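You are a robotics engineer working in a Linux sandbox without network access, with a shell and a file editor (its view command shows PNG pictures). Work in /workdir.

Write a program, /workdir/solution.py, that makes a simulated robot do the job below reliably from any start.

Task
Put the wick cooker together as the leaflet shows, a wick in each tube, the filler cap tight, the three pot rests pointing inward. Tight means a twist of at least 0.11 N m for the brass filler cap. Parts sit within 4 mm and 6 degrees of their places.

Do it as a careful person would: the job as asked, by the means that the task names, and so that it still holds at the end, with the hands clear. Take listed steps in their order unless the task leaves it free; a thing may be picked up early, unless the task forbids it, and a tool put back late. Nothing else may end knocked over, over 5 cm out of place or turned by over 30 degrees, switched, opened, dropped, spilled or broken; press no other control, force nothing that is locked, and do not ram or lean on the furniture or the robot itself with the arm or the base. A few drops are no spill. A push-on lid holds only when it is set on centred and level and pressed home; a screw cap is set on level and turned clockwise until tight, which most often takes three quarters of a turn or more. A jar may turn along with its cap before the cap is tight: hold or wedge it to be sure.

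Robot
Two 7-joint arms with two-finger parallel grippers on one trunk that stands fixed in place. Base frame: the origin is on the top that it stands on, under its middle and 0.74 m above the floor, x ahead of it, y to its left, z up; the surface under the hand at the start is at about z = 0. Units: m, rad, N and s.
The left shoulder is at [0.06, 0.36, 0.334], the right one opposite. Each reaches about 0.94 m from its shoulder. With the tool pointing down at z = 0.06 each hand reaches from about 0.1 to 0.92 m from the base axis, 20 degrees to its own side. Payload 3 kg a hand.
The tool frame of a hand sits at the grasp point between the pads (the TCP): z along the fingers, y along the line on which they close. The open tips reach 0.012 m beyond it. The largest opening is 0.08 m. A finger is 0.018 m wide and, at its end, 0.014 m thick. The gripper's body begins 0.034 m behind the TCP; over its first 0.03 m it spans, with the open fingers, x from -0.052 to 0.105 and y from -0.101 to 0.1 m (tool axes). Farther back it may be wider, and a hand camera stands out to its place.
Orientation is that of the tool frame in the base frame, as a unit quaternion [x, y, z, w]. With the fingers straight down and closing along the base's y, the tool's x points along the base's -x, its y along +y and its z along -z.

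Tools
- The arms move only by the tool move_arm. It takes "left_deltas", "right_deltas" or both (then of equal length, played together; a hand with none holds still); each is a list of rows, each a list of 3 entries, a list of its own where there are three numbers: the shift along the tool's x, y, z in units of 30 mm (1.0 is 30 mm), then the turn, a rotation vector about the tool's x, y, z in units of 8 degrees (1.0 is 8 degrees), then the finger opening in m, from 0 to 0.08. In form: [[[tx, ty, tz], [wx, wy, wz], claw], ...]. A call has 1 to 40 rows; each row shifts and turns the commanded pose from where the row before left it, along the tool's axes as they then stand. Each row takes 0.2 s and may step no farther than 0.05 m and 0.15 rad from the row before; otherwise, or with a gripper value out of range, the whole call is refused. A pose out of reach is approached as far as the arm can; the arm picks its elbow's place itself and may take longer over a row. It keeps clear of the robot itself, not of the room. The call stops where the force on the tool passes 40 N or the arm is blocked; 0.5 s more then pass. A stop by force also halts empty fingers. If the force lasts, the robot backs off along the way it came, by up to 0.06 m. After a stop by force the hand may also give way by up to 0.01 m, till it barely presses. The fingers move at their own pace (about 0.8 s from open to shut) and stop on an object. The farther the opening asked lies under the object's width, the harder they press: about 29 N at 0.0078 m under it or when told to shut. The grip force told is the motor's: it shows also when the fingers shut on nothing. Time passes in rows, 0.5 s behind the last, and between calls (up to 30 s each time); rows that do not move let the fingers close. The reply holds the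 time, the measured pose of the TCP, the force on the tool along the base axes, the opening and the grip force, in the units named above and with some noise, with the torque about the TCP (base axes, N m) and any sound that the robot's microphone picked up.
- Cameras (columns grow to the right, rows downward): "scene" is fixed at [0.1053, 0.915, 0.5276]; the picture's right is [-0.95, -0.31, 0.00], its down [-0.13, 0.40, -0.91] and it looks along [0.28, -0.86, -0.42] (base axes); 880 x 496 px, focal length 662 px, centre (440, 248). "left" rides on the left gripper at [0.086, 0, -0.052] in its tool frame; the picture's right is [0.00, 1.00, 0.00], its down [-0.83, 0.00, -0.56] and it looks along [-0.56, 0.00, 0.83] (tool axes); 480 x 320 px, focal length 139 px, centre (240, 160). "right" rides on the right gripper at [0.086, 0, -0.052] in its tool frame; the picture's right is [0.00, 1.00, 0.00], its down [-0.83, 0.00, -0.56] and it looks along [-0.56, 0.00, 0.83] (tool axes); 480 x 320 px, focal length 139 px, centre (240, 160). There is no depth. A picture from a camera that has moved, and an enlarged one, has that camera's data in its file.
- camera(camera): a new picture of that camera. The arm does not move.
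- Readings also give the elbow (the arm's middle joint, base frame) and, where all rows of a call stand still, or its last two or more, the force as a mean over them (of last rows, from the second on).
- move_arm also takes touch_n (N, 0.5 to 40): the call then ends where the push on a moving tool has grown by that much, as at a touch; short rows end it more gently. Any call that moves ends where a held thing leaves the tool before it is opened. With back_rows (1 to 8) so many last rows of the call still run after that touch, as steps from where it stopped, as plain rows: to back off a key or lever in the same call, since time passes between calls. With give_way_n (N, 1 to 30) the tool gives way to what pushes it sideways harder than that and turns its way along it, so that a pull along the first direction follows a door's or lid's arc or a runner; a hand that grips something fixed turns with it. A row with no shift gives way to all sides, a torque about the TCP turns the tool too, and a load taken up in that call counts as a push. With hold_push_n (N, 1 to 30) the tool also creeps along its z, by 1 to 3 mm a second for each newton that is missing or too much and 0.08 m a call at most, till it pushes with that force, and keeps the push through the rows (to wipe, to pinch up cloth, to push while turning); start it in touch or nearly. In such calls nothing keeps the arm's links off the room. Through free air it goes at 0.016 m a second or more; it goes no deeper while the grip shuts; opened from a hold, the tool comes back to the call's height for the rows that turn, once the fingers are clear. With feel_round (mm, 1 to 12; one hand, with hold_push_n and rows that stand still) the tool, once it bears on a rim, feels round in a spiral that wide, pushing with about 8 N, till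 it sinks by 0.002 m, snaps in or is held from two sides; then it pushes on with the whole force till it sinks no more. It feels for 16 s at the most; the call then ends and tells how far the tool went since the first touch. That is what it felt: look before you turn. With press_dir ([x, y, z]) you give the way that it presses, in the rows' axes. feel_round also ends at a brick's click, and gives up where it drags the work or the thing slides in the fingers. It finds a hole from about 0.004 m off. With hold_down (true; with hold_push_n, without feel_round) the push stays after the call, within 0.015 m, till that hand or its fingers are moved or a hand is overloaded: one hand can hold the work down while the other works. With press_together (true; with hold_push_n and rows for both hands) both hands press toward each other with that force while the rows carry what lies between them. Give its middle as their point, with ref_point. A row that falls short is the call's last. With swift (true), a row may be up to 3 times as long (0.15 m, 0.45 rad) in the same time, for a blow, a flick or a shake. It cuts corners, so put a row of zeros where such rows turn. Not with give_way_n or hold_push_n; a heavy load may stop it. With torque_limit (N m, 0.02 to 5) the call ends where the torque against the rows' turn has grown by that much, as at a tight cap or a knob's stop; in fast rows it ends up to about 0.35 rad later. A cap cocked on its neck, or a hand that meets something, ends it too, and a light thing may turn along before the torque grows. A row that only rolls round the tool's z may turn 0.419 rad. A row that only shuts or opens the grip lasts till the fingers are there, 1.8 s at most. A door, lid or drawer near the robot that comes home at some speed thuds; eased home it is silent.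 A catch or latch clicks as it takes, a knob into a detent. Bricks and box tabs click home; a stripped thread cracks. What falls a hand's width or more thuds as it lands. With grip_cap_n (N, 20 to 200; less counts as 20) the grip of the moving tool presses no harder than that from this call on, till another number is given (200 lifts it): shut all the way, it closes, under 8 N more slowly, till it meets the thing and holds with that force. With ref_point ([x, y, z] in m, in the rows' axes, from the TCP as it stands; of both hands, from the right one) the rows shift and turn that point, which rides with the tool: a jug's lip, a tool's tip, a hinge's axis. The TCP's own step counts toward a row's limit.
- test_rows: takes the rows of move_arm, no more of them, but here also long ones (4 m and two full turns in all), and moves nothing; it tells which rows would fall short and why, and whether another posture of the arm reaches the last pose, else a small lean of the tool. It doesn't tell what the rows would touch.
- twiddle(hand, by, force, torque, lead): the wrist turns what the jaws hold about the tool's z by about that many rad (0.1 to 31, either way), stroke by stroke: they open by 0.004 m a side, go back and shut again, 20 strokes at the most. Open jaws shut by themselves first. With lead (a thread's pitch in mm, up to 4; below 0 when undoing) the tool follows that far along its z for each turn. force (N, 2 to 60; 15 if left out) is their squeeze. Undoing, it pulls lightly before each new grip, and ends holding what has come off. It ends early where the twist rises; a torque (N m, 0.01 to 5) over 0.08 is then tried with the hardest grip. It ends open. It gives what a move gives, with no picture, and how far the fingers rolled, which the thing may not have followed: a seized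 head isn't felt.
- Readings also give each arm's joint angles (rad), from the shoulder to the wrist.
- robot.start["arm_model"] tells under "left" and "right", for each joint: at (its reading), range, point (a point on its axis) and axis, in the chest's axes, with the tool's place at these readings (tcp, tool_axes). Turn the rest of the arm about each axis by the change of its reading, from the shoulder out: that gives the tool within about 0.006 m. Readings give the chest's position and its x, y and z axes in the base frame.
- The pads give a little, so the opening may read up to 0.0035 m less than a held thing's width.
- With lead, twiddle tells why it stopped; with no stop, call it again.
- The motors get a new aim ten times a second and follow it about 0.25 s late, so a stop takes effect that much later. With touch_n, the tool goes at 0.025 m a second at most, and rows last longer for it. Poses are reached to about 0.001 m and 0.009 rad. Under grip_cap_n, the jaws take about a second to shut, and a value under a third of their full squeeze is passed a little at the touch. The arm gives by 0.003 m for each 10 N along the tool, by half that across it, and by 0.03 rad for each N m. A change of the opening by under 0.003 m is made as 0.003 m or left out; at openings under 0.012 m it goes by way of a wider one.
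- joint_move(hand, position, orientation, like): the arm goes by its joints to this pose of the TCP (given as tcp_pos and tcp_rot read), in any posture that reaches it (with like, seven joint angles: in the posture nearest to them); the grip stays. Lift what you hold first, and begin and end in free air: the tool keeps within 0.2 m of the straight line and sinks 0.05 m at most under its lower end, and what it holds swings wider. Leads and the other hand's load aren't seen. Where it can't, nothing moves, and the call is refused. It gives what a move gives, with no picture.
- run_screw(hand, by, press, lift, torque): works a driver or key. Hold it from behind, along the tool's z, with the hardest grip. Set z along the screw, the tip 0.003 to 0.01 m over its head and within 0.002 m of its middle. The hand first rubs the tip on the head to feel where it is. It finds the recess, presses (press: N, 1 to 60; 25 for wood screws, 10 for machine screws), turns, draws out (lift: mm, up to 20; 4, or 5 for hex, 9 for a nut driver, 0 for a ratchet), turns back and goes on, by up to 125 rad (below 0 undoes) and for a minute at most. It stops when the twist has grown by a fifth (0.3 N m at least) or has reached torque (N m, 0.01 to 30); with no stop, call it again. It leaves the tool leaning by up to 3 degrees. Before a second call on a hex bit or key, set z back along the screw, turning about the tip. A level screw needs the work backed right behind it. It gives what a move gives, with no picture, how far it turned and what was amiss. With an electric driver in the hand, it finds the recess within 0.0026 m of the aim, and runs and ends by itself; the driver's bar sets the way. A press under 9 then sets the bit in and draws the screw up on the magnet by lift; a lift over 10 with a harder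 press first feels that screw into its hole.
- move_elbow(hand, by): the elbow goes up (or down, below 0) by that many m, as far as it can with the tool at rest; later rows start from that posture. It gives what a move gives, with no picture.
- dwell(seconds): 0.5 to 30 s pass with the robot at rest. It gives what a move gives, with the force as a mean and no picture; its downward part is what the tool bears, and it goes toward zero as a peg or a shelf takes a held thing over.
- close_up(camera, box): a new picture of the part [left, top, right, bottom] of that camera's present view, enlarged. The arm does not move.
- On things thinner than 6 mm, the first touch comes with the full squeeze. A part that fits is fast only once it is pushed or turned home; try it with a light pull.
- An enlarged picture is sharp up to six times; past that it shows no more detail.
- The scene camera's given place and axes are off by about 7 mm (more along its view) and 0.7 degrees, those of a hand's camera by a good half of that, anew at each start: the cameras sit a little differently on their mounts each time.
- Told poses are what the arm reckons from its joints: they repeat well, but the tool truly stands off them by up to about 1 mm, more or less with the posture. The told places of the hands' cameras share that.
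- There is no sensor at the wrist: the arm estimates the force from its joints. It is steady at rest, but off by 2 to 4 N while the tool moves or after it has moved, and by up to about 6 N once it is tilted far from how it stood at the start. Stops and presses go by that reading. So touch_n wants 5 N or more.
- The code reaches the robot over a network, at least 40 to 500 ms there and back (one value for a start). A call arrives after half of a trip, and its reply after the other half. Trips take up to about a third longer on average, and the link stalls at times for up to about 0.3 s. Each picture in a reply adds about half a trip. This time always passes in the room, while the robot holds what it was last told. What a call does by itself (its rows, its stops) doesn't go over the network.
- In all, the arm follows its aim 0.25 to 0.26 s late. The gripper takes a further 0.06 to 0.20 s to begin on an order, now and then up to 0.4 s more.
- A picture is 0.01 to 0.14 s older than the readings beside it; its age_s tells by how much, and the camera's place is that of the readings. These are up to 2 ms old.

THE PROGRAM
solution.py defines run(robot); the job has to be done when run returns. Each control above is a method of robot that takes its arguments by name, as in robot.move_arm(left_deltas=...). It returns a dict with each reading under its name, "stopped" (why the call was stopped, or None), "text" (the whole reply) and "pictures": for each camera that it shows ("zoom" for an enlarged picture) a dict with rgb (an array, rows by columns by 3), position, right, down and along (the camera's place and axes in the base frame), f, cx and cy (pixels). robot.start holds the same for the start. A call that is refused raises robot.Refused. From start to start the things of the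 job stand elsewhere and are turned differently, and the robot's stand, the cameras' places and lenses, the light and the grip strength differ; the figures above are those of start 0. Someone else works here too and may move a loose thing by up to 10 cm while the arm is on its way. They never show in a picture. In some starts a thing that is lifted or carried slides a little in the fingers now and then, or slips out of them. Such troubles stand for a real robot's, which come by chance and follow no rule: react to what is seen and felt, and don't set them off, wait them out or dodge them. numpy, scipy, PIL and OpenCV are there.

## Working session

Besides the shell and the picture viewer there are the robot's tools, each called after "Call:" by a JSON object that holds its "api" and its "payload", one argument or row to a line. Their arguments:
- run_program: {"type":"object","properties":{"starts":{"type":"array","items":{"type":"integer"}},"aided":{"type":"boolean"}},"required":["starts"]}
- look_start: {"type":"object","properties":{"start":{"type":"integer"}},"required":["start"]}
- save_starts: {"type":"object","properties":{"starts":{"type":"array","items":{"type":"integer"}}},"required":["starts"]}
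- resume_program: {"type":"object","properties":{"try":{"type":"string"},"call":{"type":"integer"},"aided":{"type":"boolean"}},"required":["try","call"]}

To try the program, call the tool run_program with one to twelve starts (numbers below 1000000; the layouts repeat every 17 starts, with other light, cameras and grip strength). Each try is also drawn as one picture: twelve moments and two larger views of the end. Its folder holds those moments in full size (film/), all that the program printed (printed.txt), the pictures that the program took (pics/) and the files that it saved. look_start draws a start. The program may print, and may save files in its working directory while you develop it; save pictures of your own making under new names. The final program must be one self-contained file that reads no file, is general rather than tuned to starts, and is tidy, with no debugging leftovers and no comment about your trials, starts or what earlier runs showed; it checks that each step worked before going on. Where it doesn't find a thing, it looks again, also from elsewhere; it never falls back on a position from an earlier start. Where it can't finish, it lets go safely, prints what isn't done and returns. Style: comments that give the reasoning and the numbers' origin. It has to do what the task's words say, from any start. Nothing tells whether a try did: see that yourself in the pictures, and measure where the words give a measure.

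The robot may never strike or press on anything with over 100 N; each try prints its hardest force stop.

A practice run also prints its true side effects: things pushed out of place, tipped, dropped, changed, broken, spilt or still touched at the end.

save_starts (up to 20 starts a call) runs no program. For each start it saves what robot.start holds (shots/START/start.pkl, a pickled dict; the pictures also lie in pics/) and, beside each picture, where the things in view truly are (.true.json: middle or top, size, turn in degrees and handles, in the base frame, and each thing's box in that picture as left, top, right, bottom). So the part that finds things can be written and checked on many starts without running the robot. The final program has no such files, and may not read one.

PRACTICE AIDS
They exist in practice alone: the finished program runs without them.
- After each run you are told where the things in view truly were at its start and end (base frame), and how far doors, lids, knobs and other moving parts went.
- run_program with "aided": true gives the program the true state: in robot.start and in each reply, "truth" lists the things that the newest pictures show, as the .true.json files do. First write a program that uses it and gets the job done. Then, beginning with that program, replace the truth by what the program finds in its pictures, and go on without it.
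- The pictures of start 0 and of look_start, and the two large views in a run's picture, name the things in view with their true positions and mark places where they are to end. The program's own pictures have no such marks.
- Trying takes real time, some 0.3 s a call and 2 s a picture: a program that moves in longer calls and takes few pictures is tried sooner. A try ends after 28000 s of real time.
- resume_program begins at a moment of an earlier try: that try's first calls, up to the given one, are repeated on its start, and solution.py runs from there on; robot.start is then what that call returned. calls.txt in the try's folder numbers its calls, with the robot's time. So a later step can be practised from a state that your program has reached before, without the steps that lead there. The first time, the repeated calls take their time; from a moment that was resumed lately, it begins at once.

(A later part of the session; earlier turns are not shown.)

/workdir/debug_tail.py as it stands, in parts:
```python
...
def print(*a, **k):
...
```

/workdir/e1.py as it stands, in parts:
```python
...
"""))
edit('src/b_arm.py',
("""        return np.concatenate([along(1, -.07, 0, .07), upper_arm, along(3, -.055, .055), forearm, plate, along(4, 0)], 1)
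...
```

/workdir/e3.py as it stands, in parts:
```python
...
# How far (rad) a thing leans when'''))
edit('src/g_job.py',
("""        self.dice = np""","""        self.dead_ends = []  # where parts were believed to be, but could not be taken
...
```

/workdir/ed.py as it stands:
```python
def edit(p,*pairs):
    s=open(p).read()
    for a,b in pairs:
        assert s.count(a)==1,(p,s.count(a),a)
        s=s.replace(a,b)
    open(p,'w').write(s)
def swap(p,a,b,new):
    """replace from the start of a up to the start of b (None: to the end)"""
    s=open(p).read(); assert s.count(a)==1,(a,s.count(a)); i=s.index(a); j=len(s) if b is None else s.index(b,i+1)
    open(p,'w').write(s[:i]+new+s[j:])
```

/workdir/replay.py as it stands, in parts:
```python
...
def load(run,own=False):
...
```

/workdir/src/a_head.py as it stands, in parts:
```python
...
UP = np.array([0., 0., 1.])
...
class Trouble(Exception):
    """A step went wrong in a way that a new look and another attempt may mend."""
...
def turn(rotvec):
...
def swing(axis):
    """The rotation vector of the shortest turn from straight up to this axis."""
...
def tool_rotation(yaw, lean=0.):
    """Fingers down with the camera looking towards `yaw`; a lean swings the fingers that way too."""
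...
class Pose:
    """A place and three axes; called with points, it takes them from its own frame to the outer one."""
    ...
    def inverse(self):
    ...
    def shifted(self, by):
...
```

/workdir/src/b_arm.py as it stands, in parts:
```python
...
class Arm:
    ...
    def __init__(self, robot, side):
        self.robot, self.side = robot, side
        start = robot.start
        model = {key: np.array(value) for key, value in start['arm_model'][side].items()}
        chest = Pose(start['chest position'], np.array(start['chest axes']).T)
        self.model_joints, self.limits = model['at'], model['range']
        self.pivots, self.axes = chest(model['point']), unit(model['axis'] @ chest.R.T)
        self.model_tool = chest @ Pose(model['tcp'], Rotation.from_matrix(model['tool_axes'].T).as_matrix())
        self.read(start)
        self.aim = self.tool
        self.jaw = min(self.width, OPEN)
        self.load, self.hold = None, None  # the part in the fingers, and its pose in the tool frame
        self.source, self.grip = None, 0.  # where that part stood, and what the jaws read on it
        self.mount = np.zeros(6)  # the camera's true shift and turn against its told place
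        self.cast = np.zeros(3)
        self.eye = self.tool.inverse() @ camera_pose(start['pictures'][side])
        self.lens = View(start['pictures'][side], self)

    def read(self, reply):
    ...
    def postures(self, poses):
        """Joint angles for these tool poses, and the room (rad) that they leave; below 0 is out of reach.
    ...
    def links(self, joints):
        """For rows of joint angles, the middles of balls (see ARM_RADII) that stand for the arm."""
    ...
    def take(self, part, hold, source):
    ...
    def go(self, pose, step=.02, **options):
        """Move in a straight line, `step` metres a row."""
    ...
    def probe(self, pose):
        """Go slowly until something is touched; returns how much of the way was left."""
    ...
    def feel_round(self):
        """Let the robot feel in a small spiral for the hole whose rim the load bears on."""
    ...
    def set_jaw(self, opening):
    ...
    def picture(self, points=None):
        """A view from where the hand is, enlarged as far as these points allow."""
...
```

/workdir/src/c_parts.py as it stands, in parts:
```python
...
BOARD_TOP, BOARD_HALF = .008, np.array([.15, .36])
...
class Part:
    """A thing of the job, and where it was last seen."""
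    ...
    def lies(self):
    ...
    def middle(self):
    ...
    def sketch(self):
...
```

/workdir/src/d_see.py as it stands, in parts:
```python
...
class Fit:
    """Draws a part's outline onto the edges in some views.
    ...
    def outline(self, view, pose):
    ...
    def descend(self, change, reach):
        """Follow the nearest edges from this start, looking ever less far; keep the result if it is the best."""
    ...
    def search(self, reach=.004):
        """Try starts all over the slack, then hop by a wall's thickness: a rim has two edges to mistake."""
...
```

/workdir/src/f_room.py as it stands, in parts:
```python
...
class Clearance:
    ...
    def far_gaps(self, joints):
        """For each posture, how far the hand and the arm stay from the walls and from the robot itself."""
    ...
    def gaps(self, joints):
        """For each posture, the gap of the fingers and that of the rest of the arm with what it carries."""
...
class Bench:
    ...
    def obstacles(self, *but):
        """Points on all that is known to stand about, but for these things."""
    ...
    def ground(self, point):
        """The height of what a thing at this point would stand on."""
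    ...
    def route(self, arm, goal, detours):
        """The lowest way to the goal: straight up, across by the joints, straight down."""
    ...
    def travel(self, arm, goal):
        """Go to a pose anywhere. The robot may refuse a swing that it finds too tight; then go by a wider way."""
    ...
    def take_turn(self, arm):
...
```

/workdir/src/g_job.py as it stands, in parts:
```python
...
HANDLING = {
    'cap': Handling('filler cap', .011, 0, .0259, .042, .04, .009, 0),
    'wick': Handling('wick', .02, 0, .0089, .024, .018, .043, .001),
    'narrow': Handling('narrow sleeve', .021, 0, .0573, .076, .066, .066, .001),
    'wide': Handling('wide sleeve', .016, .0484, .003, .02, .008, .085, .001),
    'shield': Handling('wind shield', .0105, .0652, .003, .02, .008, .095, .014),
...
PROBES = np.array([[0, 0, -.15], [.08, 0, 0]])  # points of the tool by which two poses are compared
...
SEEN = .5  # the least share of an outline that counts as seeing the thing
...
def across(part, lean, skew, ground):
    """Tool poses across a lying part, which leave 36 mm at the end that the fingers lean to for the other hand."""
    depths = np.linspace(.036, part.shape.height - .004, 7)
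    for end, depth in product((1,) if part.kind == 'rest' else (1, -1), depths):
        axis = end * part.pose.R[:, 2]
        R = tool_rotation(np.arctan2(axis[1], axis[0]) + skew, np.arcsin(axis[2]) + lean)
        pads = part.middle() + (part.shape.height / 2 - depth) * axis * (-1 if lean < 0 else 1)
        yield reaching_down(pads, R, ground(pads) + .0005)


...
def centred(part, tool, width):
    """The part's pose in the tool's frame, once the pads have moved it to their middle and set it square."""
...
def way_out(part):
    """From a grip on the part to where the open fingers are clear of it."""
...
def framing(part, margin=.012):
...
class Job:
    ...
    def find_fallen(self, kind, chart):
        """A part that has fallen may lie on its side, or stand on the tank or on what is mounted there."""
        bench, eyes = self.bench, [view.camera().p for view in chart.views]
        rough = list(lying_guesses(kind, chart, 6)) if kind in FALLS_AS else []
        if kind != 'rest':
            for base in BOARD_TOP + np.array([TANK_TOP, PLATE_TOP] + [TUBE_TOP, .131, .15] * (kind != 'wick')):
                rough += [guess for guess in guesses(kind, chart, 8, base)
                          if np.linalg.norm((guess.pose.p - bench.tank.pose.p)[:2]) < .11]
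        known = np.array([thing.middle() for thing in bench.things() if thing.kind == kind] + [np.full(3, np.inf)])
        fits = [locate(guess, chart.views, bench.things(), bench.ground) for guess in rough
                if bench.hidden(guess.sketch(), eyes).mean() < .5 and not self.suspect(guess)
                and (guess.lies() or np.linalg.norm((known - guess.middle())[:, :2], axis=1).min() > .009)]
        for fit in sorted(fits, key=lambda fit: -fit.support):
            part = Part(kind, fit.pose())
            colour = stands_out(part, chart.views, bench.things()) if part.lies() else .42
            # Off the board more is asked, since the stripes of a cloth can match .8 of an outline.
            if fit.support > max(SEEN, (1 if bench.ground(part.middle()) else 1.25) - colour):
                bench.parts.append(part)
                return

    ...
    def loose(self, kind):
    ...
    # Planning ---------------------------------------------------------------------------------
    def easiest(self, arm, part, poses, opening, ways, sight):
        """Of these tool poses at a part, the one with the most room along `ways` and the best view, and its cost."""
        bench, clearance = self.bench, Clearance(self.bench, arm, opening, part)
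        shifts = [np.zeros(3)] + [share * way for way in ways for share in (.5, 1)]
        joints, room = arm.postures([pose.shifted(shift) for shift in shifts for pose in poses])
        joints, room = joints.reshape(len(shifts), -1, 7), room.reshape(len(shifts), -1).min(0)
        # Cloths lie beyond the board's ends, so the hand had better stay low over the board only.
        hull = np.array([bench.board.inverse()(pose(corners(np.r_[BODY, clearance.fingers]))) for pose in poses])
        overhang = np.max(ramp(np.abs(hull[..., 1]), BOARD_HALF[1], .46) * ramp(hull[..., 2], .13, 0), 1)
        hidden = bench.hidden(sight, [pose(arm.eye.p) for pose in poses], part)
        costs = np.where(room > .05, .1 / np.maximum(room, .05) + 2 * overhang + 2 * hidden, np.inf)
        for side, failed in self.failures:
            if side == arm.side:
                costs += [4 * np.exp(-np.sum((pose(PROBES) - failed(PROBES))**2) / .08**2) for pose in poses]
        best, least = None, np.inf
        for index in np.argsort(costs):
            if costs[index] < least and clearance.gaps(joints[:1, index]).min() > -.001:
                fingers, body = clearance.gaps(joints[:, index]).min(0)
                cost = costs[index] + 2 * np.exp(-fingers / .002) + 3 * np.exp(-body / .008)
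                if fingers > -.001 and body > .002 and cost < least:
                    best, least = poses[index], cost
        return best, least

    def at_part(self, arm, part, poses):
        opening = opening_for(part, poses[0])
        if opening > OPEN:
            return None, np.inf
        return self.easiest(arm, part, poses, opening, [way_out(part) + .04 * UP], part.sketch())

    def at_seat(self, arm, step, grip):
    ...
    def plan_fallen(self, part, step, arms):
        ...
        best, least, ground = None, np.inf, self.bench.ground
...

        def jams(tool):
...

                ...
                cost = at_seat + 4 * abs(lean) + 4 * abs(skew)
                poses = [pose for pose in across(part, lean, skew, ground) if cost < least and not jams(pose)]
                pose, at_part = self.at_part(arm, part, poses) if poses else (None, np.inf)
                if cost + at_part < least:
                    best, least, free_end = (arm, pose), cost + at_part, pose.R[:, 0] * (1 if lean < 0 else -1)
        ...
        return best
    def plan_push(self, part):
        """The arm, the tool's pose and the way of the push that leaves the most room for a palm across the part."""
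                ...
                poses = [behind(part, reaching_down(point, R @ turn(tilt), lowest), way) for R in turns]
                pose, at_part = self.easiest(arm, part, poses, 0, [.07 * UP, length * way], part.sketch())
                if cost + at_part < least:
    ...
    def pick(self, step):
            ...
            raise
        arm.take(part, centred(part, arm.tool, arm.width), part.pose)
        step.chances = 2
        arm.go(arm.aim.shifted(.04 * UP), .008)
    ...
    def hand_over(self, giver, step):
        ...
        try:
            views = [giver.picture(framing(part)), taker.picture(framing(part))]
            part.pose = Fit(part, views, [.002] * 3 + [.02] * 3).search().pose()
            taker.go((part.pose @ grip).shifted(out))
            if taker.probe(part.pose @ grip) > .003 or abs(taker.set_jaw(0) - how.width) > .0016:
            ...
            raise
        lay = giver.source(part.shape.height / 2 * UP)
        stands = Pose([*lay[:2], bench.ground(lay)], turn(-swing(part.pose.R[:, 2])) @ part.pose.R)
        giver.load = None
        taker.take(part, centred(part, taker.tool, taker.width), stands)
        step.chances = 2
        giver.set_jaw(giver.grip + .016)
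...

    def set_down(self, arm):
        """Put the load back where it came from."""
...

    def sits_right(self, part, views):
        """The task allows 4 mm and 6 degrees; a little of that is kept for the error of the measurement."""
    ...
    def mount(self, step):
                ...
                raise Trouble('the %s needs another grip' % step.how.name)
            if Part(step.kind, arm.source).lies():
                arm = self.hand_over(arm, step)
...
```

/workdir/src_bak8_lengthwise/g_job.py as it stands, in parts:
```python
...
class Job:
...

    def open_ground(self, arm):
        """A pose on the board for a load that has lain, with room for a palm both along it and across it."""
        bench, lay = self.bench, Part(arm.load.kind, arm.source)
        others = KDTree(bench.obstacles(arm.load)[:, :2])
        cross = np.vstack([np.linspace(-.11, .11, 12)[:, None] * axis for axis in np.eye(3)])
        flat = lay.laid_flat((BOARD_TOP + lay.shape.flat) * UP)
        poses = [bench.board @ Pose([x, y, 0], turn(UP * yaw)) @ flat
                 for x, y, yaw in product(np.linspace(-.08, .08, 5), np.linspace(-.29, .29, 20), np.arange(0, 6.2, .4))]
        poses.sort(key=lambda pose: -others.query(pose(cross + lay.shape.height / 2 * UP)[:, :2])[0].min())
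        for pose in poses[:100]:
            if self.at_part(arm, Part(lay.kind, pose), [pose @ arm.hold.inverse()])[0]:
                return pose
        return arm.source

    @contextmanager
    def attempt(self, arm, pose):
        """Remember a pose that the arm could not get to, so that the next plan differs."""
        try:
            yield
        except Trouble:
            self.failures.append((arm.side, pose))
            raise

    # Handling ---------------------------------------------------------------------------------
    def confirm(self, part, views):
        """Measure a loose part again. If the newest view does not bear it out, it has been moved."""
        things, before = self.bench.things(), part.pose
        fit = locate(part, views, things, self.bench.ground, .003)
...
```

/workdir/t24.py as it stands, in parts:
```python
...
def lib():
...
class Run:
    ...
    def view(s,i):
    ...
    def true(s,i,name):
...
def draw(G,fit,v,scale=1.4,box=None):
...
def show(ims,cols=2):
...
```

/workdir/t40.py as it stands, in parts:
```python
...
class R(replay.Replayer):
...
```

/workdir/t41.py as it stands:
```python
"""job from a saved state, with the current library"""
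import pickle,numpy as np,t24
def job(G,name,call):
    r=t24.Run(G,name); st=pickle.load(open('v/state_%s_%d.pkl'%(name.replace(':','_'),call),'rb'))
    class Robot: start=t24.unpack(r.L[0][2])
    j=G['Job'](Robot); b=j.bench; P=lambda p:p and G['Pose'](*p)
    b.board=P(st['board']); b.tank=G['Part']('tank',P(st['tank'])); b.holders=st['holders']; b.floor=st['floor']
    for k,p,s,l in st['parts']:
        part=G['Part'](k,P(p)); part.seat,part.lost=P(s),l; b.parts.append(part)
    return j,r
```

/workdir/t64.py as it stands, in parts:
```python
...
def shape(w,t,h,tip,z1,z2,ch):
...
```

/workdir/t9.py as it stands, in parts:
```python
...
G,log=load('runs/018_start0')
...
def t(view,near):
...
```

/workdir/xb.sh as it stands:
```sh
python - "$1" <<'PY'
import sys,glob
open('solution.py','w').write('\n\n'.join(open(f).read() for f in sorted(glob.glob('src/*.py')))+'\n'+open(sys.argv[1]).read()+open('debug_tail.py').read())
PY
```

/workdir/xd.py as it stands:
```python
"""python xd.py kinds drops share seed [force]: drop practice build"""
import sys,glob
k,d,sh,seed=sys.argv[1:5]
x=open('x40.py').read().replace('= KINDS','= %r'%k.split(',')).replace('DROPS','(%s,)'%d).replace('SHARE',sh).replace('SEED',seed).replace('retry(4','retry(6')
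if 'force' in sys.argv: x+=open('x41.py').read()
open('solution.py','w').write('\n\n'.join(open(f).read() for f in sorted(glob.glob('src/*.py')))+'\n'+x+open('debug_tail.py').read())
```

View /workdir/v/m.png

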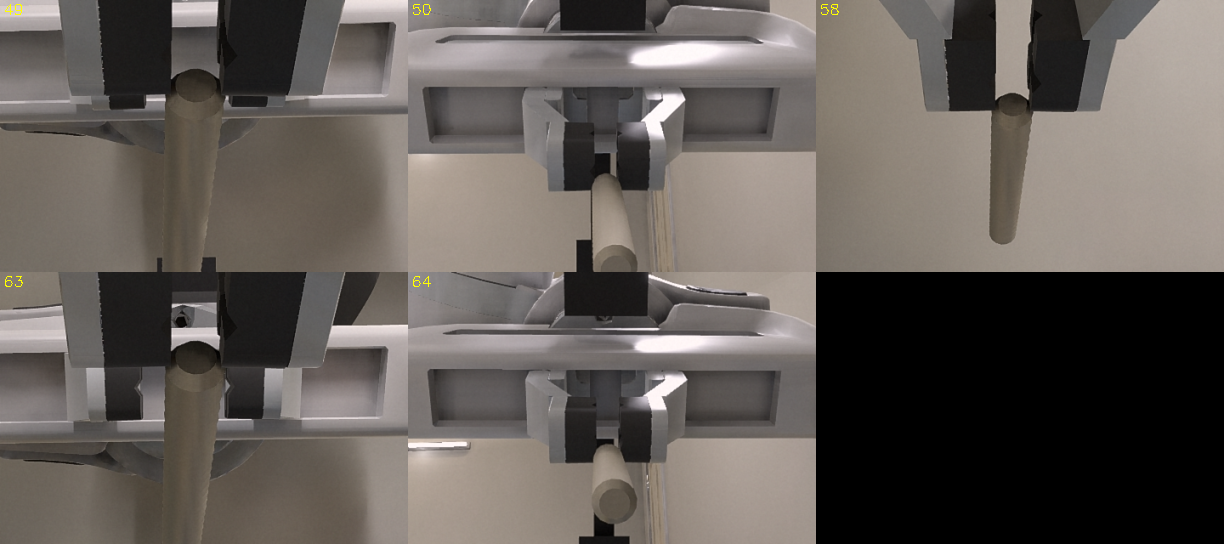

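```bash
cd /workdir; cat > e4.py <<'EOF'
from ed import *
edit('src/g_job.py',
("np.linspace(.036, part.shape.height - .004, 7)","np.linspace(.036, part.shape.height - .011, 7)"),
("""        arm.take(part, centred(part, arm.tool, arm.width), part.pose)
""","""        arm.take(part, centred(part, arm.tool, arm.width), Part(part.kind, part.pose))
"""),
("""            views = [giver.picture(framing(part)), taker.picture(framing(part))]
            part.pose = Fit(part, views, [.002] * 3 + [.02] * 3).search().pose()
            taker.go(""","""            views = [giver.picture(framing(part, .025)), taker.picture(framing(part, .025))]
            fit = Fit(part, views, [.003, .002, .003, .03, .3, .03], giver.tool @ Pose([0, 0, .008]))
            for angle in sorted(np.arange(-.8, .81, .05), key=abs):  # it may have swung about the line between the pads
                fit.descend(np.r_[0, 0, 0, 0, angle, 0], .004)
            part.pose = fit.pose()
            giver.hold = giver.tool.inverse() @ part.pose
            if abs(fit.change[4]) > .2:
                raise Trouble('the %s has swung in the fingers' % how.name)
            taker.go("""),
("""        lay = giver.source(part.shape.height / 2 * UP)
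        stands = Pose([*lay[:2], bench.ground(lay)], turn(-swing(part.pose.R[:, 2])) @ part.pose.R)
        giver.load = None
        taker.take(part, centred(part, taker.tool, taker.width), stands)
""","""        giver.load = None
        taker.take(part, centred(part, taker.tool, taker.width), None)
"""),
("            if Part(step.kind, arm.source).lies():","            if arm.source and arm.source.lies():"))
swap('src/g_job.py',"    def set_down(self, arm):","    def sits_right(",'''    def open_ground(self, arm):
        """A tool pose that lowers the load onto the board, as far as can be from all else."""
        bench = self.bench
        spots = bench.board([[x, y, BOARD_TOP] for x, y in product((-.08, -.04, 0, .04), np.arange(-.3, .31, .03))])
        room = KDTree(bench.obstacles(arm.load)[:, :2]).query(spots[:, :2])[0]
        reach = max(arm.hold(arm.load.shape.skin)[:, 2].max(), .013)
        for spot in spots[np.argsort(-room)[:20]]:
            poses = [Pose(spot + reach * UP, tool_rotation(yaw)) for yaw in np.radians(np.arange(0, 360, 15))]
            pose, _ = self.easiest(arm, arm.load, poses, HANDLING[arm.load.kind].release, [.06 * UP], spot[None])
            if pose:
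                return pose
        raise Trouble('there is no room to set the %s down' % HANDLING[arm.load.kind].name)

    def set_down(self, arm):
        """Put the load back where it stood; one that had fallen goes where it is easier to take."""
        part, stood = arm.load, arm.source and not arm.source.lies()
        home = arm.source.pose @ arm.hold.inverse() if stood else self.open_ground(arm)
        self.bench.take_turn(arm)
        self.bench.travel(arm, home.shifted(.05 * UP))
        if arm.probe(home) > .02 and stood:  # on the rim of its holder
            arm.feel_round()
            arm.probe(arm.aim.shifted((home.p - arm.aim.p) * UP))
        arm.load, part.pose, part.lost = None, arm.tool @ arm.hold, True
        arm.set_jaw(HANDLING[part.kind].release)
        arm.go(arm.aim.shifted(.05 * UP), .008)

''')
edit('src/b_arm.py',("# where that part stood, and what the jaws read on it","# that part as it was found, and what the jaws read on it"))
EOF
python e4.py; grep -n "source" fake.py t40.py t41.py x40.py | head; cat > t76.py <<'EOF'
import t24,numpy as np,sys,re
G=t24.lib(); Pose,Part,Fit,UP=G['Pose'],G['Part'],G['Fit'],G['UP']; ims=[]
for name,pairs in (('048:37',((49,50),(63,64))),):
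  r=t24.Run(G,name)
  import pickle
  for a,b in pairs:
    vs=[r.view(a),r.view(b)]; giver=vs[0].tool
    j=b+2; P=r.L[j][2]; side=r.L[b][1]['camera']; T=Pose(P[side+'_tcp_pos'],G['Rotation'].from_quat(P[side+'_tcp_rot']).as_matrix())
    z=-T.R[:,2]; # believed: taker's final pose
    grip=[g for l,g in G['grips']('wick') if l==0][0]; part=Part('wick',T@grip.inverse())
    fit=Fit(part,vs,[.003,.002,.003,.03,.3,.03],giver@Pose([0,0,.008]))
    for ang in sorted(np.arange(-.8,.81,.05),key=abs): fit.descend(np.r_[0,0,0,0,ang,0],.004)
    print(fit.support,fit.change*[1e3,1e3,1e3,1,1,1],fit.pose()([0,0,.033])*1000,np.degrees(np.arccos(fit.pose().R[2,2])),[(t['centre'],t['tilt']) for t in r.true(b,'wick') if t['tilt']>5]); ims+=[t24.draw(G,fit,v,.8) for v in vs]
t24.show(ims,2)
EOF
python t76.py
```

```text
0.60741603 [-1.5  -0.55  1.64 -0.02  0.61 -0.01] [ 459.04 -189.4   236.75] 110.74052494931519 [([0.46, -0.193, 0.233], 61)]
0.81240433 [-1.97  0.21  0.61 -0.01  0.64 -0.  ] [ 499.86 -187.17  235.77] 114.46576168702951 [([0.5, -0.195, 0.234], 64)]
```

View /workdir/v/m.png

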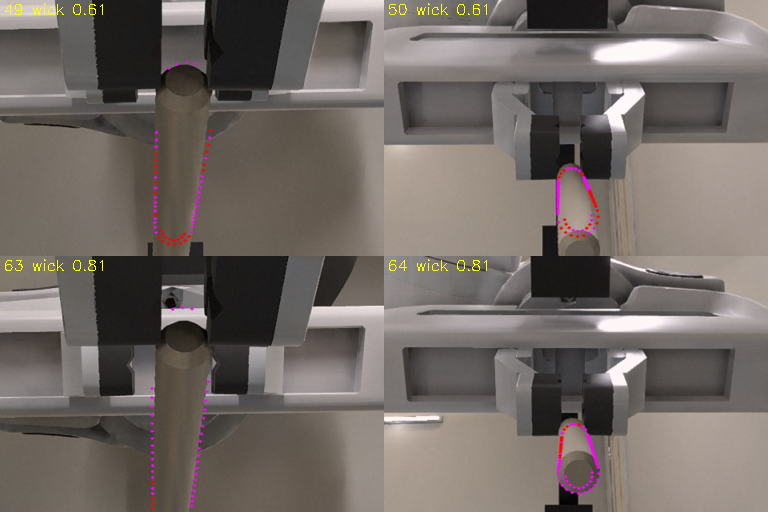

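```bash
cd /workdir && sh xb.sh x70.py
```

```text
(no output)
```

Call:
{"api": "resume_program", "payload": {
  "try": "042_start37",
  "call": 279,
  "aided": true
}}

```text
start 37: the program ran to its end; ended at 691 s after 57 calls; force stops 0; side effects: none; picture: runs/049_start37/film.png
truly, at the start (base frame, m): green fuel tank middle [0.362, 0.018, 0.062], turned -90.0 degrees; cotton wick middle [0.252, -0.152, 0.041], turned -90.0 degrees; cotton wick middle [0.252, -0.2, 0.041], turned -90.0 degrees; cotton wick middle [0.252, -0.248, 0.041], turned -90.0 degrees; cotton wick middle [0.302, -0.152, 0.041], turned -90.0 degrees; cotton wick middle [0.302, -0.2, 0.041], turned -90.0 degrees; cotton wick middle [0.302, -0.248, 0.041], turned -90.0 degrees; narrow burner sleeve middle [0.204, 0.378, 0.047], turned 148.0 degrees; wide burner sleeve middle [0.144, 0.202, 0.043], turned -3.0 degrees; wind shield middle [0.38, 0.293, 0.054], turned -79.0 degrees; flame spreader middle [0.291, -0.339, 0.021], turned 121.0 degrees; iron pot rest middle [0.438, -0.147, 0.072], turned 0.0 degrees; iron pot rest middle [0.438, -0.197, 0.072], turned 0.0 degrees; iron pot rest middle [0.438, -0.247, 0.072], turned 0.0 degrees; brass filler cap middle [0.459, -0.325, 0.016], turned 38.0 degrees; leaflet middle [0.635, -0.013, 0.133], turned -90.0 degrees
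truly, at the end (base frame, m): green fuel tank middle [0.362, 0.018, 0.062], turned -90.0 degrees; cotton wick middle [0.362, -0.02, 0.106], turned -150.0 degrees; cotton wick middle [0.394, 0.036, 0.106], turned 75.0 degrees; cotton wick middle [0.362, 0.055, 0.106], turned -165.0 degrees; cotton wick middle [0.329, -0.002, 0.106], turned -120.0 degrees; cotton wick middle [0.395, -0.001, 0.106], turned 121.0 degrees; cotton wick middle [0.128, -0.259, 0.005], turned -83.0 degrees; narrow burner sleeve middle [0.204, 0.379, 0.047], turned 148.0 degrees; wide burner sleeve middle [0.144, 0.202, 0.043], turned -3.0 degrees; wind shield middle [0.38, 0.293, 0.054], turned -79.0 degrees; flame spreader middle [0.291, -0.339, 0.021], turned 121.0 degrees; iron pot rest middle [0.438, -0.147, 0.071], turned 0.0 degrees; iron pot rest middle [0.438, -0.197, 0.071], turned 0.0 degrees; iron pot rest middle [0.438, -0.247, 0.071], turned 0.0 degrees; brass filler cap middle [0.275, 0.018, 0.074], turned 98.0 degrees
#2   mount right [-1.3 3.5 5.8] [ 0.27  0.01 -0.08]
#2   mount left [5.5 -3.2 -5.6] [ 0.1  -0.09 -0.17]
#33 Trying again: the left arm stopped (it fell short).
#37 Trying again: the left arm stopped (it fell short).
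#41 Trying again: the left arm stopped (it fell short).
#45 Trying again: the left arm stopped (it fell short).
#49 Trying again: the left arm stopped (it fell short).
#53 FAILED the left arm stopped (it fell short)
#57 calls 57 t 691 cpu 62
```

```bash
cd /workdir && grep -v "^    fit.*locate_lying" runs/049_start37/debug.txt | cut -c1-170 | tail -26; python lg2.py 049:37 28 37 2>&1 | cut -c1-200; python - <<'EOF'
import pickle
L=pickle.load(open('/workdir/runs/049_start37/log.pkl','rb'))
for i in (31,32,33): print(i,L[i][0],{k:v for k,v in L[i][1].items()}, [l for l in L[i][2]['text'].split('\n') if not l.startswith(('right','chest'))] if not isinstance(L[i][2],str) else L[i][2])
EOF
```

```text
  scan [ 0.392 -0.202  0.   ]
  scan [ 0.332 -0.222  0.   ]
  plan left [ 0.1505 -0.2568  0.0149] lean 20 yaw -128
  plan left [ 0.1505 -0.2568  0.0149] lean 20 yaw -128
Trying again: the left arm stopped (it fell short).
== wick  call 33 t 624 cpu 31
  plan left [ 0.1505 -0.2568  0.0149] lean 20 yaw -128
  plan left [ 0.1505 -0.2568  0.0149] lean 20 yaw -128
Trying again: the left arm stopped (it fell short).
== wick  call 37 t 637 cpu 38
  plan left [ 0.1505 -0.2568  0.0149] lean 20 yaw -128
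  plan left [ 0.1505 -0.2568  0.0149] lean 20 yaw -128
Trying again: the left arm stopped (it fell short).
== wick  call 41 t 648 cpu 44
  plan left [ 0.1505 -0.2568  0.0149] lean 20 yaw -128
  plan left [ 0.1505 -0.2568  0.0149] lean 20 yaw -128
Trying again: the left arm stopped (it fell short).
== wick  call 45 t 660 cpu 50
  plan left [ 0.1505 -0.2568  0.0149] lean 20 yaw -128
  plan left [ 0.1505 -0.2568  0.0149] lean 20 yaw -128
Trying again: the left arm stopped (it fell short).
== wick  call 49 t 672 cpu 56
  plan left [ 0.1505 -0.2568  0.0149] lean 20 yaw -128
  plan left [ 0.1505 -0.2568  0.0149] lean 20 yaw -128
FAILED the left arm stopped (it fell short)
calls 57 t 691 cpu 62
28 move_ l 1 {} [0.3232 0.2162 0.8043] z [ 0.002 -0.    -1.   ] F [0.7, -0.9, -2.7] w 0.0398 
29 joint l 0 {} [ 0.4467 -0.0402  0.6192] z [-0.003 -0.072 -0.997] F [2.3, 1.7, 1.4] w 0.0398 
30 joint l 0 {} [ 0.3641 -0.2325  0.3583] z [-0.079 -0.186 -0.979] F [1.9, 0.8, 1.7] w 0.0398 
31 joint l 0 {} [ 0.1502 -0.257   0.1295] z [-0.209 -0.268 -0.94 ] F [2.1, -0.6, -0.6] w 0.0398 
32 move_ l 20 {'touch_n': 10.0} [ 0.1505 -0.2565  0.0911] z [-0.209 -0.268 -0.94 ] F [2.1, 0.4, 0.6] w 0.0398 
33 move_ l 1 {} [ 0.1505 -0.2566  0.0912] z [-0.209 -0.268 -0.94 ] F [2.0, 0.4, 0.4] w 0.0398 
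34 move_ l 4 {} [ 0.1502 -0.2569  0.1299] z [-0.209 -0.269 -0.94 ] F [1.3, 2.4, 1.0] w 0.0398 
35 joint l 0 {} [ 0.1504 -0.2565  0.1299] z [-0.209 -0.268 -0.94 ] F [1.5, 2.2, 0.7] w 0.0398 
36 move_ l 20 {'touch_n': 10.0} [ 0.1505 -0.2564  0.091 ] z [-0.209 -0.268 -0.94 ] F [1.8, 2.1, 1.3] w 0.0398 
37 move_ l 1 {} [ 0.1505 -0.2564  0.0911] z [-0.209 -0.268 -0.94 ] F [1.8, 2.1, 1.4] w 0.0398 
31 joint_move {'hand': 'left', 'position': [0.15046576206309087, -0.256779265000863, 0.13], 'like': [0.8934126002307178, 0.5028228606523879, 0.5083583285143951, 2.112081162434613, 0.10667016902317061, 0.36497076349958535, -1.00793605070076], 'orientation': [0.885060558935799, 0.43168757619364645, -0.15648633350047536, 0.0763260833783816]} ['time_s: 621.9', 'left_tcp_pos: [0.1502, -0.257, 0.1295]', 'left_tcp_rot: [0.886, 0.431, -0.155, 0.076]', 'left_contact_force: [2.1, -0.6, -0.6]', 'left_ft_torque: [-0.02, 0.29, 0.07]', 'left_grip_width: 0.0398', 'left_gripper_force: 0.1', 'left_joint angles: [0.881, 0.508, 0.52, 2.112, 0.08, 0.363, -0.99]', 'left_elbow: [0.1661, 0.167, 0.5749]']
32 move_arm {'left_deltas': [[[0.020827137918366656, 0.0, 0.05705619756628579], [0.0, 0.0, 0.0], 0.03972792206135786], [[0.05206784479591572, 0.0, 0.14264049391571287], [0.0, 0.0, 0.0], 0.03972792206135786], [[0.05206784479591664, 0.0, 0.14264049391571332], [0.0, 0.0, 0.0], 0.03972792206135786], [[0.05206784479591664, 0.0, 0.14264049391571332], [0.0, 0.0, 0.0], 0.03972792206135786], [[0.05206784479591664, 0.0, 0.1426404939157138], [0.0, 0.0, 0.0], 0.03972792206135786], [[0.05206784479591664, 0.0, 0.14264049391571332], [0.0, 0.0, 0.0], 0.03972792206135786], [[0.05206784479591664, 0.0, 0.14264049391571332], [0.0, 0.0, 0.0], 0.03972792206135786], [[0.05206784479591664, 0.0, 0.14264049391571357], [0.0, 0.0, 0.0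], 0.03972792206135786], [[0.05206784479591664, 0.0, 0.1426404939157131], [0.0, 0.0, 0.0], 0.03972792206135786], [[0.05206784479591664, 0.0, 0.1426404939157131], [0.0, 0.0, 0.0], 0.03972792206135786], [[0.05206784479591664, 0.0, 0.1426404939157138], [0.0, 0.0, 0.0], 0.03972792206135786], [[0.05206784479591664, 0.0, 0.14264049391571357], [0.0, 0.0, 0.0], 0.03972792206135786], [[0.05206784479591572, 0.0, 0.14264049391571262], [0.0, 0.0, 0.0], 0.03972792206135786], [[0.05206784479591664, 0.0, 0.14264049391571368], [0.0, 0.0, 0.0], 0.03972792206135786], [[0.05206784479591664, 0.0, 0.14264049391571357], [0.0, 0.0, 0.0], 0.03972792206135786], [[0.052067844795917105, 0.0, 0.1426404939157131], [0.0, 0.0, 0.0], 0.03972792206135786], [[0.05206784479591618, 0.0, 0.1426404939157132], [0.0, 0.0, 0.0], 0.03972792206135786], [[0.05206784479591664, 0.0, 0.14264049391571362], [0.0, 0.0, 0.0], 0.03972792206135786], [[0.05206784479591664, 0.0, 0.1426404939157136], [0.0, 0.0, 0.0], 0.03972792206135786], [[0.020827137918366656, 0.0, 0.0570561975662849], [0.0, 0.0, 0.0], 0.03972792206135786]], 'touch_n': 10.0} ['time_s: 624.5', 'left_tcp_pos: [0.1505, -0.2565, 0.0911]', 'left_tcp_rot: [0.886, 0.431, -0.155, 0.076]', 'left_contact_force: [2.1, 0.4, 0.6]', 'left_ft_torque: [-0.11, 0.19, 0.1]', 'left_grip_width: 0.0398', 'left_gripper_force: 0.1', 'left_joint angles: [0.909, 0.595, 0.485, 2.098, 0.049, 0.295, -0.986]', 'left_elbow: [0.176, 0.1489, 0.5551]', "left hand out of reach, approached as far as the arm can: row 10 (row 10: the arm would meet the robot's body; short by 0.004 m and 0.0 rad)", "left joints allow a turn about the tool's z of: [0.175, 0.0]"]
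33 move_arm {'left_deltas': [[[0.0, 0.0, 0.0], [0.0, 0.0, 0.0], 0.03972792206135786]]} ['time_s: 631.8', 'left_tcp_pos: [0.1505, -0.2566, 0.0912]', 'left_tcp_rot: [0.886, 0.431, -0.155, 0.076]', 'left_contact_force: [2.0, 0.4, 0.4]', 'left_mean force: [2.02, 0.42, 0.4]', 'left_ft_torque: [-0.11, 0.19, 0.1]', 'left_grip_width: 0.0398', 'left_gripper_force: 0.0', 'left_joint angles: [0.909, 0.593, 0.487, 2.098, 0.049, 0.295, -0.986]', 'left_elbow: [0.176, 0.1489, 0.5551]', "left joints allow a turn about the tool's z of: [0.175, 0.0]"]
```

```bash
cd /workdir && cat > t77.py <<'EOF'
import t24,numpy as np
np.set_printoptions(precision=3)
G=t24.lib()
for name,idx in (('049:37',(31,32)),('048:37',(32,35))):
  r=t24.Run(G,name); a=r.arms['left']
  for i in idx:
    a.read(r.L[i][2]); H=a.tool(G['corners'](G['BODY'])); L=a.links(a.joints[None])[0]; f=r.arms['right'].pivots[0]
    d=np.linalg.norm(H[:,:2]-f[:2],axis=1); k=d.argmin()
    print(name,i,a.tool.p,'foot',f,'hand',H[k],round(d[k],4),'links-foot',(np.linalg.norm(L[:,:2]-f[:2],axis=1)-G['ARM_RADII']).min().round(3),'mast',(np.linalg.norm(L[:,:2],axis=1)-G['ARM_RADII']).min().round(3),np.linalg.norm(H[:,:2],axis=1).min().round(3), r.L[i][2]['right_joint angles'])
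    print(np.c_[H,d][np.argsort(d)[:5]])
EOF
python t77.py
```

```text
049:37 31 [ 0.15  -0.257  0.13 ] foot [ 0.06  -0.36   0.334] hand [ 0.114 -0.274  0.191] 0.1021 links-foot 0.168 mast 0.062 0.179 [0.37, -0.133, 0.098, 0.798, 0.021, 2.478, -0.016]
[[ 0.114 -0.274  0.191  0.102]
 [ 0.114 -0.274  0.191  0.102]
 [ 0.143 -0.296  0.191  0.105]
 [ 0.143 -0.296  0.191  0.105]
 [ 0.123 -0.263  0.23   0.116]]
049:37 32 [ 0.15  -0.257  0.091] foot [ 0.06  -0.36   0.334] hand [ 0.115 -0.273  0.153] 0.1027 links-foot 0.168 mast 0.07 0.178 [0.37, -0.133, 0.098, 0.796, 0.021, 2.478, -0.016]
[[ 0.115 -0.273  0.153  0.103]
 [ 0.115 -0.273  0.153  0.103]
 [ 0.143 -0.295  0.153  0.105]
 [ 0.143 -0.295  0.153  0.105]
 [ 0.123 -0.262  0.191  0.117]]
048:37 32 [ 0.157 -0.255  0.043] foot [ 0.06  -0.36   0.334] hand [ 0.122 -0.272  0.105] 0.1077 links-foot 0.166 mast 0.083 0.182 [0.354, -0.138, 0.11, 0.803, 0.023, 2.471, -0.023]
[[ 0.122 -0.272  0.105  0.108]
 [ 0.122 -0.272  0.105  0.108]
 [ 0.15  -0.294  0.105  0.112]
 [ 0.15  -0.294  0.105  0.112]
 [ 0.13  -0.261  0.144  0.122]]
048:37 35 [ 0.154 -0.256  0.015] foot [ 0.06  -0.36   0.334] hand [ 0.118 -0.273  0.077] 0.1048 links-foot 0.164 mast 0.086 0.181 [0.354, -0.138, 0.11, 0.803, 0.023, 2.471, -0.023]
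[[ 0.118 -0.273  0.077  0.105]
 [ 0.118 -0.273  0.077  0.105]
 [ 0.147 -0.295  0.077  0.108]
 [ 0.147 -0.295  0.077  0.108]
 [ 0.127 -0.262  0.115  0.119]]
```

```bash
cd /workdir && cat > e5.py <<'EOF'
from ed import *
edit('src/g_job.py',
("""        for side, failed in self.failures:
            if side == arm.side:
                costs += [4 * np.exp(-np.sum((pose(PROBES) - failed(PROBES))**2) / .08**2) for pose in poses]
        best, least = None, np.inf
""","""        costs += [4 * self.failed(arm, pose) for pose in poses]
        best, least = None, np.inf
"""),
("""    def easiest(self,""","""    def failed(self, arm, pose):
        \"\"\"How often the arm has failed at this pose, with poses nearby counting in part.\"\"\"
        return sum(np.exp(-np.sum((pose(PROBES) - failed(PROBES))**2) / .08**2)
                   for side, failed in self.failures if side == arm.side)

    def easiest(self,"""),
("""                poses = [pose for pose in across(part, lean, skew, ground) if cost < least and not jams(pose)]
""","""                poses = [pose for pose in across(part, lean, skew, ground)
                         if cost < least and self.failed(arm, pose) < 1.5 and not jams(pose)]
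"""))
EOF
python e5.py; sh xb.sh x70.py
```

```text
(no output)
```

Call:
{"api": "resume_program", "payload": {
  "try": "042_start37",
  "call": 279,
  "aided": true
}}

```text
start 37: the simulator could not run this start; take another
```

```bash
cd /workdir; ls runs | tail -3; ls runs/050_start37 2>/dev/null; python -c "compile(open('solution.py').read(),'s','exec')"; free -m | head -2; df -h /workdir | tail -1
```

```text
048_start37
049_start37
050_start37
pics
printed.txt
solution.py
               total        used        free      shared  buff/cache   available
Mem:            3984         382        3486          13         349        3602
/dev/vda        252G  4.6G   77G   6% /
```

```bash
cd /workdir && cat runs/050_start37/printed.txt | tail; ls runs/050_start37/pics | wc -l
```

```text
#2   mount right [-1.3 3.5 5.8] [ 0.27  0.01 -0.08]
#2   mount left [5.5 -3.2 -5.6] [ 0.1  -0.09 -0.17]
8
```

Call:
{"api": "resume_program", "payload": {
  "try": "042_start37",
  "call": 279,
  "aided": true
}}

```text
start 37: the program ran to its end; ended at 924 s after 124 calls; force stops 0; side effects: none; picture: runs/051_start37/film.png
truly, at the start (base frame, m): green fuel tank middle [0.362, 0.018, 0.062], turned -90.0 degrees; cotton wick middle [0.252, -0.152, 0.041], turned -90.0 degrees; cotton wick middle [0.252, -0.2, 0.041], turned -90.0 degrees; cotton wick middle [0.252, -0.248, 0.041], turned -90.0 degrees; cotton wick middle [0.302, -0.152, 0.041], turned -90.0 degrees; cotton wick middle [0.302, -0.2, 0.041], turned -90.0 degrees; cotton wick middle [0.302, -0.248, 0.041], turned -90.0 degrees; narrow burner sleeve middle [0.204, 0.378, 0.047], turned 148.0 degrees; wide burner sleeve middle [0.144, 0.202, 0.043], turned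 -3.0 degrees; wind shield middle [0.38, 0.293, 0.054], turned -79.0 degrees; flame spreader middle [0.291, -0.339, 0.021], turned 121.0 degrees; iron pot rest middle [0.438, -0.147, 0.072], turned 0.0 degrees; iron pot rest middle [0.438, -0.197, 0.072], turned 0.0 degrees; iron pot rest middle [0.438, -0.247, 0.072], turned 0.0 degrees; brass filler cap middle [0.459, -0.325, 0.016], turned 38.0 degrees; leaflet middle [0.635, -0.013, 0.133], turned -90.0 degrees
truly, at the end (base frame, m): green fuel tank middle [0.362, 0.018, 0.062], turned -90.0 degrees; cotton wick middle [0.362, -0.02, 0.106], turned -150.0 degrees; cotton wick middle [0.394, 0.036, 0.106], turned 75.0 degrees; cotton wick middle [0.362, 0.055, 0.106], turned -165.0 degrees; cotton wick middle [0.329, -0.002, 0.106], turned -120.0 degrees; cotton wick middle [0.395, -0.001, 0.106], turned 121.0 degrees; cotton wick middle [0.128, -0.259, 0.005], turned -83.0 degrees; narrow burner sleeve middle [0.204, 0.379, 0.047], turned 148.0 degrees; wide burner sleeve middle [0.144, 0.202, 0.043], turned -3.0 degrees; wind shield middle [0.38, 0.293, 0.054], turned -79.0 degrees; flame spreader middle [0.291, -0.339, 0.021], turned 121.0 degrees; iron pot rest middle [0.438, -0.147, 0.071], turned 0.0 degrees; iron pot rest middle [0.438, -0.197, 0.071], turned 0.0 degrees; iron pot rest middle [0.438, -0.247, 0.071], turned 0.0 degrees; brass filler cap middle [0.275, 0.018, 0.074], turned 98.0 degrees
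#2   mount right [-1.3 3.5 5.8] [ 0.27  0.01 -0.08]
#2   mount left [5.5 -3.2 -5.6] [ 0.1  -0.09 -0.17]
#33 Trying again: the left arm stopped (it fell short).
#37 Trying again: the left arm stopped (it fell short).
#38 Trying again: no wick was found within reach.
#49 Trying again: no wick was found within reach.
#87 Trying again: the wick is not where it was.
#121 FAILED the wick is not where it was
#124 calls 124 t 924 cpu 230
```

```bash
cd /workdir && grep -v "^    fit.*locate_lying" runs/051_start37/debug.txt | cut -c1-150 | tail -34; grep "locate_lying" runs/051_start37/debug.txt | awk '{print $2,$7}' | tr '\n' ' ' | cut -c1-900
```

```text
  scan [ 0.355 -0.125  0.   ]
  scan [ 0.392 -0.202  0.   ]
  scan [ 0.332 -0.222  0.   ]
  plan left [ 0.1499 -0.2561  0.0149] lean 20 yaw -127
  plan left [ 0.1499 -0.2561  0.0149] lean 20 yaw -127
Trying again: the left arm stopped (it fell short).
== wick  call 33 t 624 cpu 31
  plan left [ 0.1499 -0.2561  0.0149] lean 20 yaw -127
  plan left [ 0.1499 -0.2561  0.0149] lean 20 yaw -127
Trying again: the left arm stopped (it fell short).
== wick  call 37 t 636 cpu 37
  push left [ 0.1812 -0.2517  0.0159] lean 20 yaw -105 way [-0.0198 -0.0026  0.    ] call 37
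Trying again: no wick was found within reach.
== wick  call 38 t 667 cpu 69
  scan [ 0.1273 -0.2601  0.    ]
  push left [ 0.1808 -0.2495  0.0159] lean 20 yaw -105 way [-0.0197 -0.0032 -0.    ] call 48
Trying again: no wick was found within reach.
== wick  call 49 t 712 cpu 119
  scan [ 0.1271 -0.2596  0.    ]
  scan [ 0.162 -0.182  0.   ]
  scan [ 0.162 -0.402  0.   ]
  scan [ 0.332 -0.222  0.   ]
  plan left [ 0.4016 -0.3848  0.056 ] lean -34 yaw 146
    fit #86 confirm wick n1 sup 0.33 d [0.1 -0.2 0.2] [-0.1  0.1  0.1] tilt 144.8 err [266.8 -120.1 32.9] true tilt 90
Trying again: the wick is not where it was.
== wick  call 87 t 823 cpu 183
  scan [ 0.3946 -0.3789  0.    ]
  scan [ 0.362 -0.402  0.   ]
  scan [ 0.332 -0.222  0.   ]
  scan [ 0.392 -0.202  0.   ]
  plan right [ 0.5064 -0.4017  0.0285] lean -19 yaw 37
    fit #120 confirm wick n1 sup 0.22 d [0.1 0.1 -0.0] [-0.1  0.1 -0.1] tilt 134.5 err [374.7 -146.1 12.9] true tilt 90
FAILED the wick is not where it was
calls 124 t 924 cpu 230
#10 0.84 #10 0.80 #10 0.22 #18 0.64 #25 0.79 #25 0.71 #25 0.60 #25 0.18 #25 0.19 #25 0.41 #25 0.39 #47 0.79 #47 0.70 #47 0.37 #47 0.33 #47 0.35 #47 0.37 #47 0.40 #47 0.31 #47 0.43 #47 0.41 #47 0.25 #55 0.40 #55 0.33 #55 0.39 #55 0.38 #55 0.37 #55 0.33 #55 0.49 #55 0.40 #55 0.20 #63 0.41 #63 0.38 #63 0.39 #63 0.39 #63 0.28 #63 0.28 #63 0.69 #63 0.45 #63 0.40 #73 0.65 #73 0.33 #73 0.33 #73 0.67 #73 0.61 #73 0.00 #73 0.39 #73 0.37 #79 0.66 #79 0.66 #79 0.54 #79 0.38 #79 0.37 #86 0.49 #96 0.23 #96 0.26 #96 0.54 #96 0.34 #96 0.29 #96 0.36 #96 0.30 #96 0.43 #96 0.43 #103 0.43 #103 0.42 #103 0.51 #103 0.40 #103 0.43 #103 0.60 #103 0.40 #103 0.44 #103 0.38 #110 0.67 #110 0.36 #110 0.36 #110 0.38 #110 0.36 #116 0.67 #120 0.55 
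```

```bash
cd /workdir && cat > t78.py <<'EOF'
import sys,fake,time,numpy as np
np.set_printoptions(precision=3,suppress=True,linewidth=200)
s=3; kind='wick'; x,y,dx,dy=-.234,-.278,1,.13
class Done(BaseException): pass
def tweak(G,board,parts):
    Pose,turn,UP,Part=G['Pose'],G['turn'],G['UP'],G['Part']; Job=G['Job']; ch=Job.choose
    def c2(j,step):
        L=j.loose(step.kind); b=j.bench
        if len(L)==1 and step.kind==kind:
            p=L[0]; z=board.R@[dx,dy,0]; z/=np.linalg.norm(z); p.pose=Pose(board([x,y,p.shape.flat]),np.c_[np.cross(UP,z),UP,z])@Pose(-p.shape.height/2*UP)
            for n in range(2):
                t=time.time(); arm,st,way=j.plan_push(p); print(arm.side,st.p,way,st.R[:,2],'%.0fs'%(time.time()-t))
                b.take_turn(arm); c=G['Clearance'](b,arm,0,floor=b.floor,now=True)
                for h in (st.p[2],.066,.1,.13,.16,.19,.22,.25,.3):
                    q,room=arm.postures([st.shifted((h-st.p[2])*UP)]); print('  ',round(h,3),room,c.far_gaps(q),c.gaps(q),q[0])
                try: b.route(arm,st.shifted(.05*UP),[[]]); print('route ok')
                except G['Trouble'] as t: print(t)
            raise Done
        return ch(j,step)
    Job.choose=c2
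try: fake.dry(s,tweak=tweak)
except Done: pass
EOF
python t78.py
```

```text
left [ 0.182 -0.252  0.016] [-0.02  -0.003 -0.   ] [-0.089 -0.331 -0.939] 23s
   0.016 [0.622] [0.017] [[-0.098 -0.076]] [ 1.026  0.749  0.303  2.08  -0.135  0.046 -0.478]
   0.066 [0.7] [0.01] [[-0.048 -0.026]] [ 0.969  0.629  0.364  2.128 -0.14   0.124 -0.46 ]
   0.1 [0.758] [0.004] [[-0.014  0.004]] [ 0.944  0.547  0.399  2.151 -0.089  0.182 -0.488]
   0.13 [0.813] [-0.003] [[ 0.016 -0.003]] [ 0.933  0.475  0.419  2.164 -0.029  0.237 -0.524]
   0.16 [0.868] [-0.01] [[ 0.046 -0.01 ]] [ 0.929  0.404  0.43   2.169  0.031  0.297 -0.557]
   0.19 [0.871] [-0.017] [[ 0.076 -0.017]] [ 0.93   0.337  0.435  2.166  0.081  0.361 -0.583]
   0.22 [0.881] [-0.024] [[ 0.106 -0.024]] [ 0.931  0.276  0.435  2.156  0.12   0.428 -0.6  ]
   0.25 [0.898] [-0.031] [[ 0.136 -0.031]] [ 0.932  0.219  0.434  2.139  0.148  0.498 -0.61 ]
   0.3 [0.942] [-0.039] [[ 0.186 -0.039]] [ 0.93   0.139  0.431  2.095  0.178  0.616 -0.614]
there is no clear way for the left arm
left [ 0.182 -0.252  0.016] [-0.02  -0.003 -0.   ] [-0.089 -0.331 -0.939] 23s
   0.016 [0.622] [0.017] [[-0.098 -0.076]] [ 1.026  0.749  0.303  2.08  -0.135  0.046 -0.478]
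   0.066 [0.7] [0.01] [[-0.048 -0.026]] [ 0.969  0.629  0.364  2.128 -0.14   0.124 -0.46 ]
   0.1 [0.758] [0.004] [[-0.014  0.004]] [ 0.944  0.547  0.399  2.151 -0.089  0.182 -0.488]
   0.13 [0.813] [-0.003] [[ 0.016 -0.003]] [ 0.933  0.475  0.419  2.164 -0.029  0.237 -0.524]
   0.16 [0.868] [-0.01] [[ 0.046 -0.01 ]] [ 0.929  0.404  0.43   2.169  0.031  0.297 -0.557]
   0.19 [0.871] [-0.017] [[ 0.076 -0.017]] [ 0.93   0.337  0.435  2.166  0.081  0.361 -0.583]
   0.22 [0.881] [-0.024] [[ 0.106 -0.024]] [ 0.931  0.276  0.435  2.156  0.12   0.428 -0.6  ]
   0.25 [0.898] [-0.031] [[ 0.136 -0.031]] [ 0.932  0.219  0.434  2.139  0.148  0.498 -0.61 ]
   0.3 [0.942] [-0.039] [[ 0.186 -0.039]] [ 0.93   0.139  0.431  2.095  0.178  0.616 -0.614]
there is no clear way for the left arm
```

```bash
cd /workdir && cat > e6.py <<'EOF'
from ed import *
edit('src/g_job.py',
("""        return self.easiest(arm, part, poses, opening, [way_out(part) + .04 * UP], part.sketch())
""","""        rise = .09 if part.lies() else .04
        return self.easiest(arm, part, poses, opening, [way_out(part) + rise * UP], part.sketch())
"""),
("[.07 * UP, length * way]","[.12 * UP, length * way]"),
("""            # Off the board more is asked, since the stripes of a cloth can match .8 of an outline.
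            if fit.support > max(SEEN, (1 if bench.ground(part.middle()) else 1.25) - colour):
""","""            # Off the board more is asked, above all high up, since a cloth's stripes can match .8 of an outline.
            asked = 1 if bench.ground(part.middle()) else 1.25 + 20 * max(part.middle()[2] - part.shape.girth, 0)
            if fit.support > max(SEEN, asked - colour):
"""))
EOF
python e6.py; python t78.py 2>&1 | grep -v "^   0" | tail -4; python xd.py rest,rest,rest,wick,wick 1,2,3,4 0.6 1
```

```text
Trying again: there is no room to push the wick.
Trying again: there is no room to push the wick.
Giving up: there is no room to push the wick. Not mounted: wick, narrow sleeve, wide sleeve, wind shield, flame spreader, pot rest, pot rest, pot rest.
3 ca:r0 tw:l2.0 wi:l0 wi:l12 wi:l0 wi:l0 wi:l0 calls 149 pics 75 348s
```

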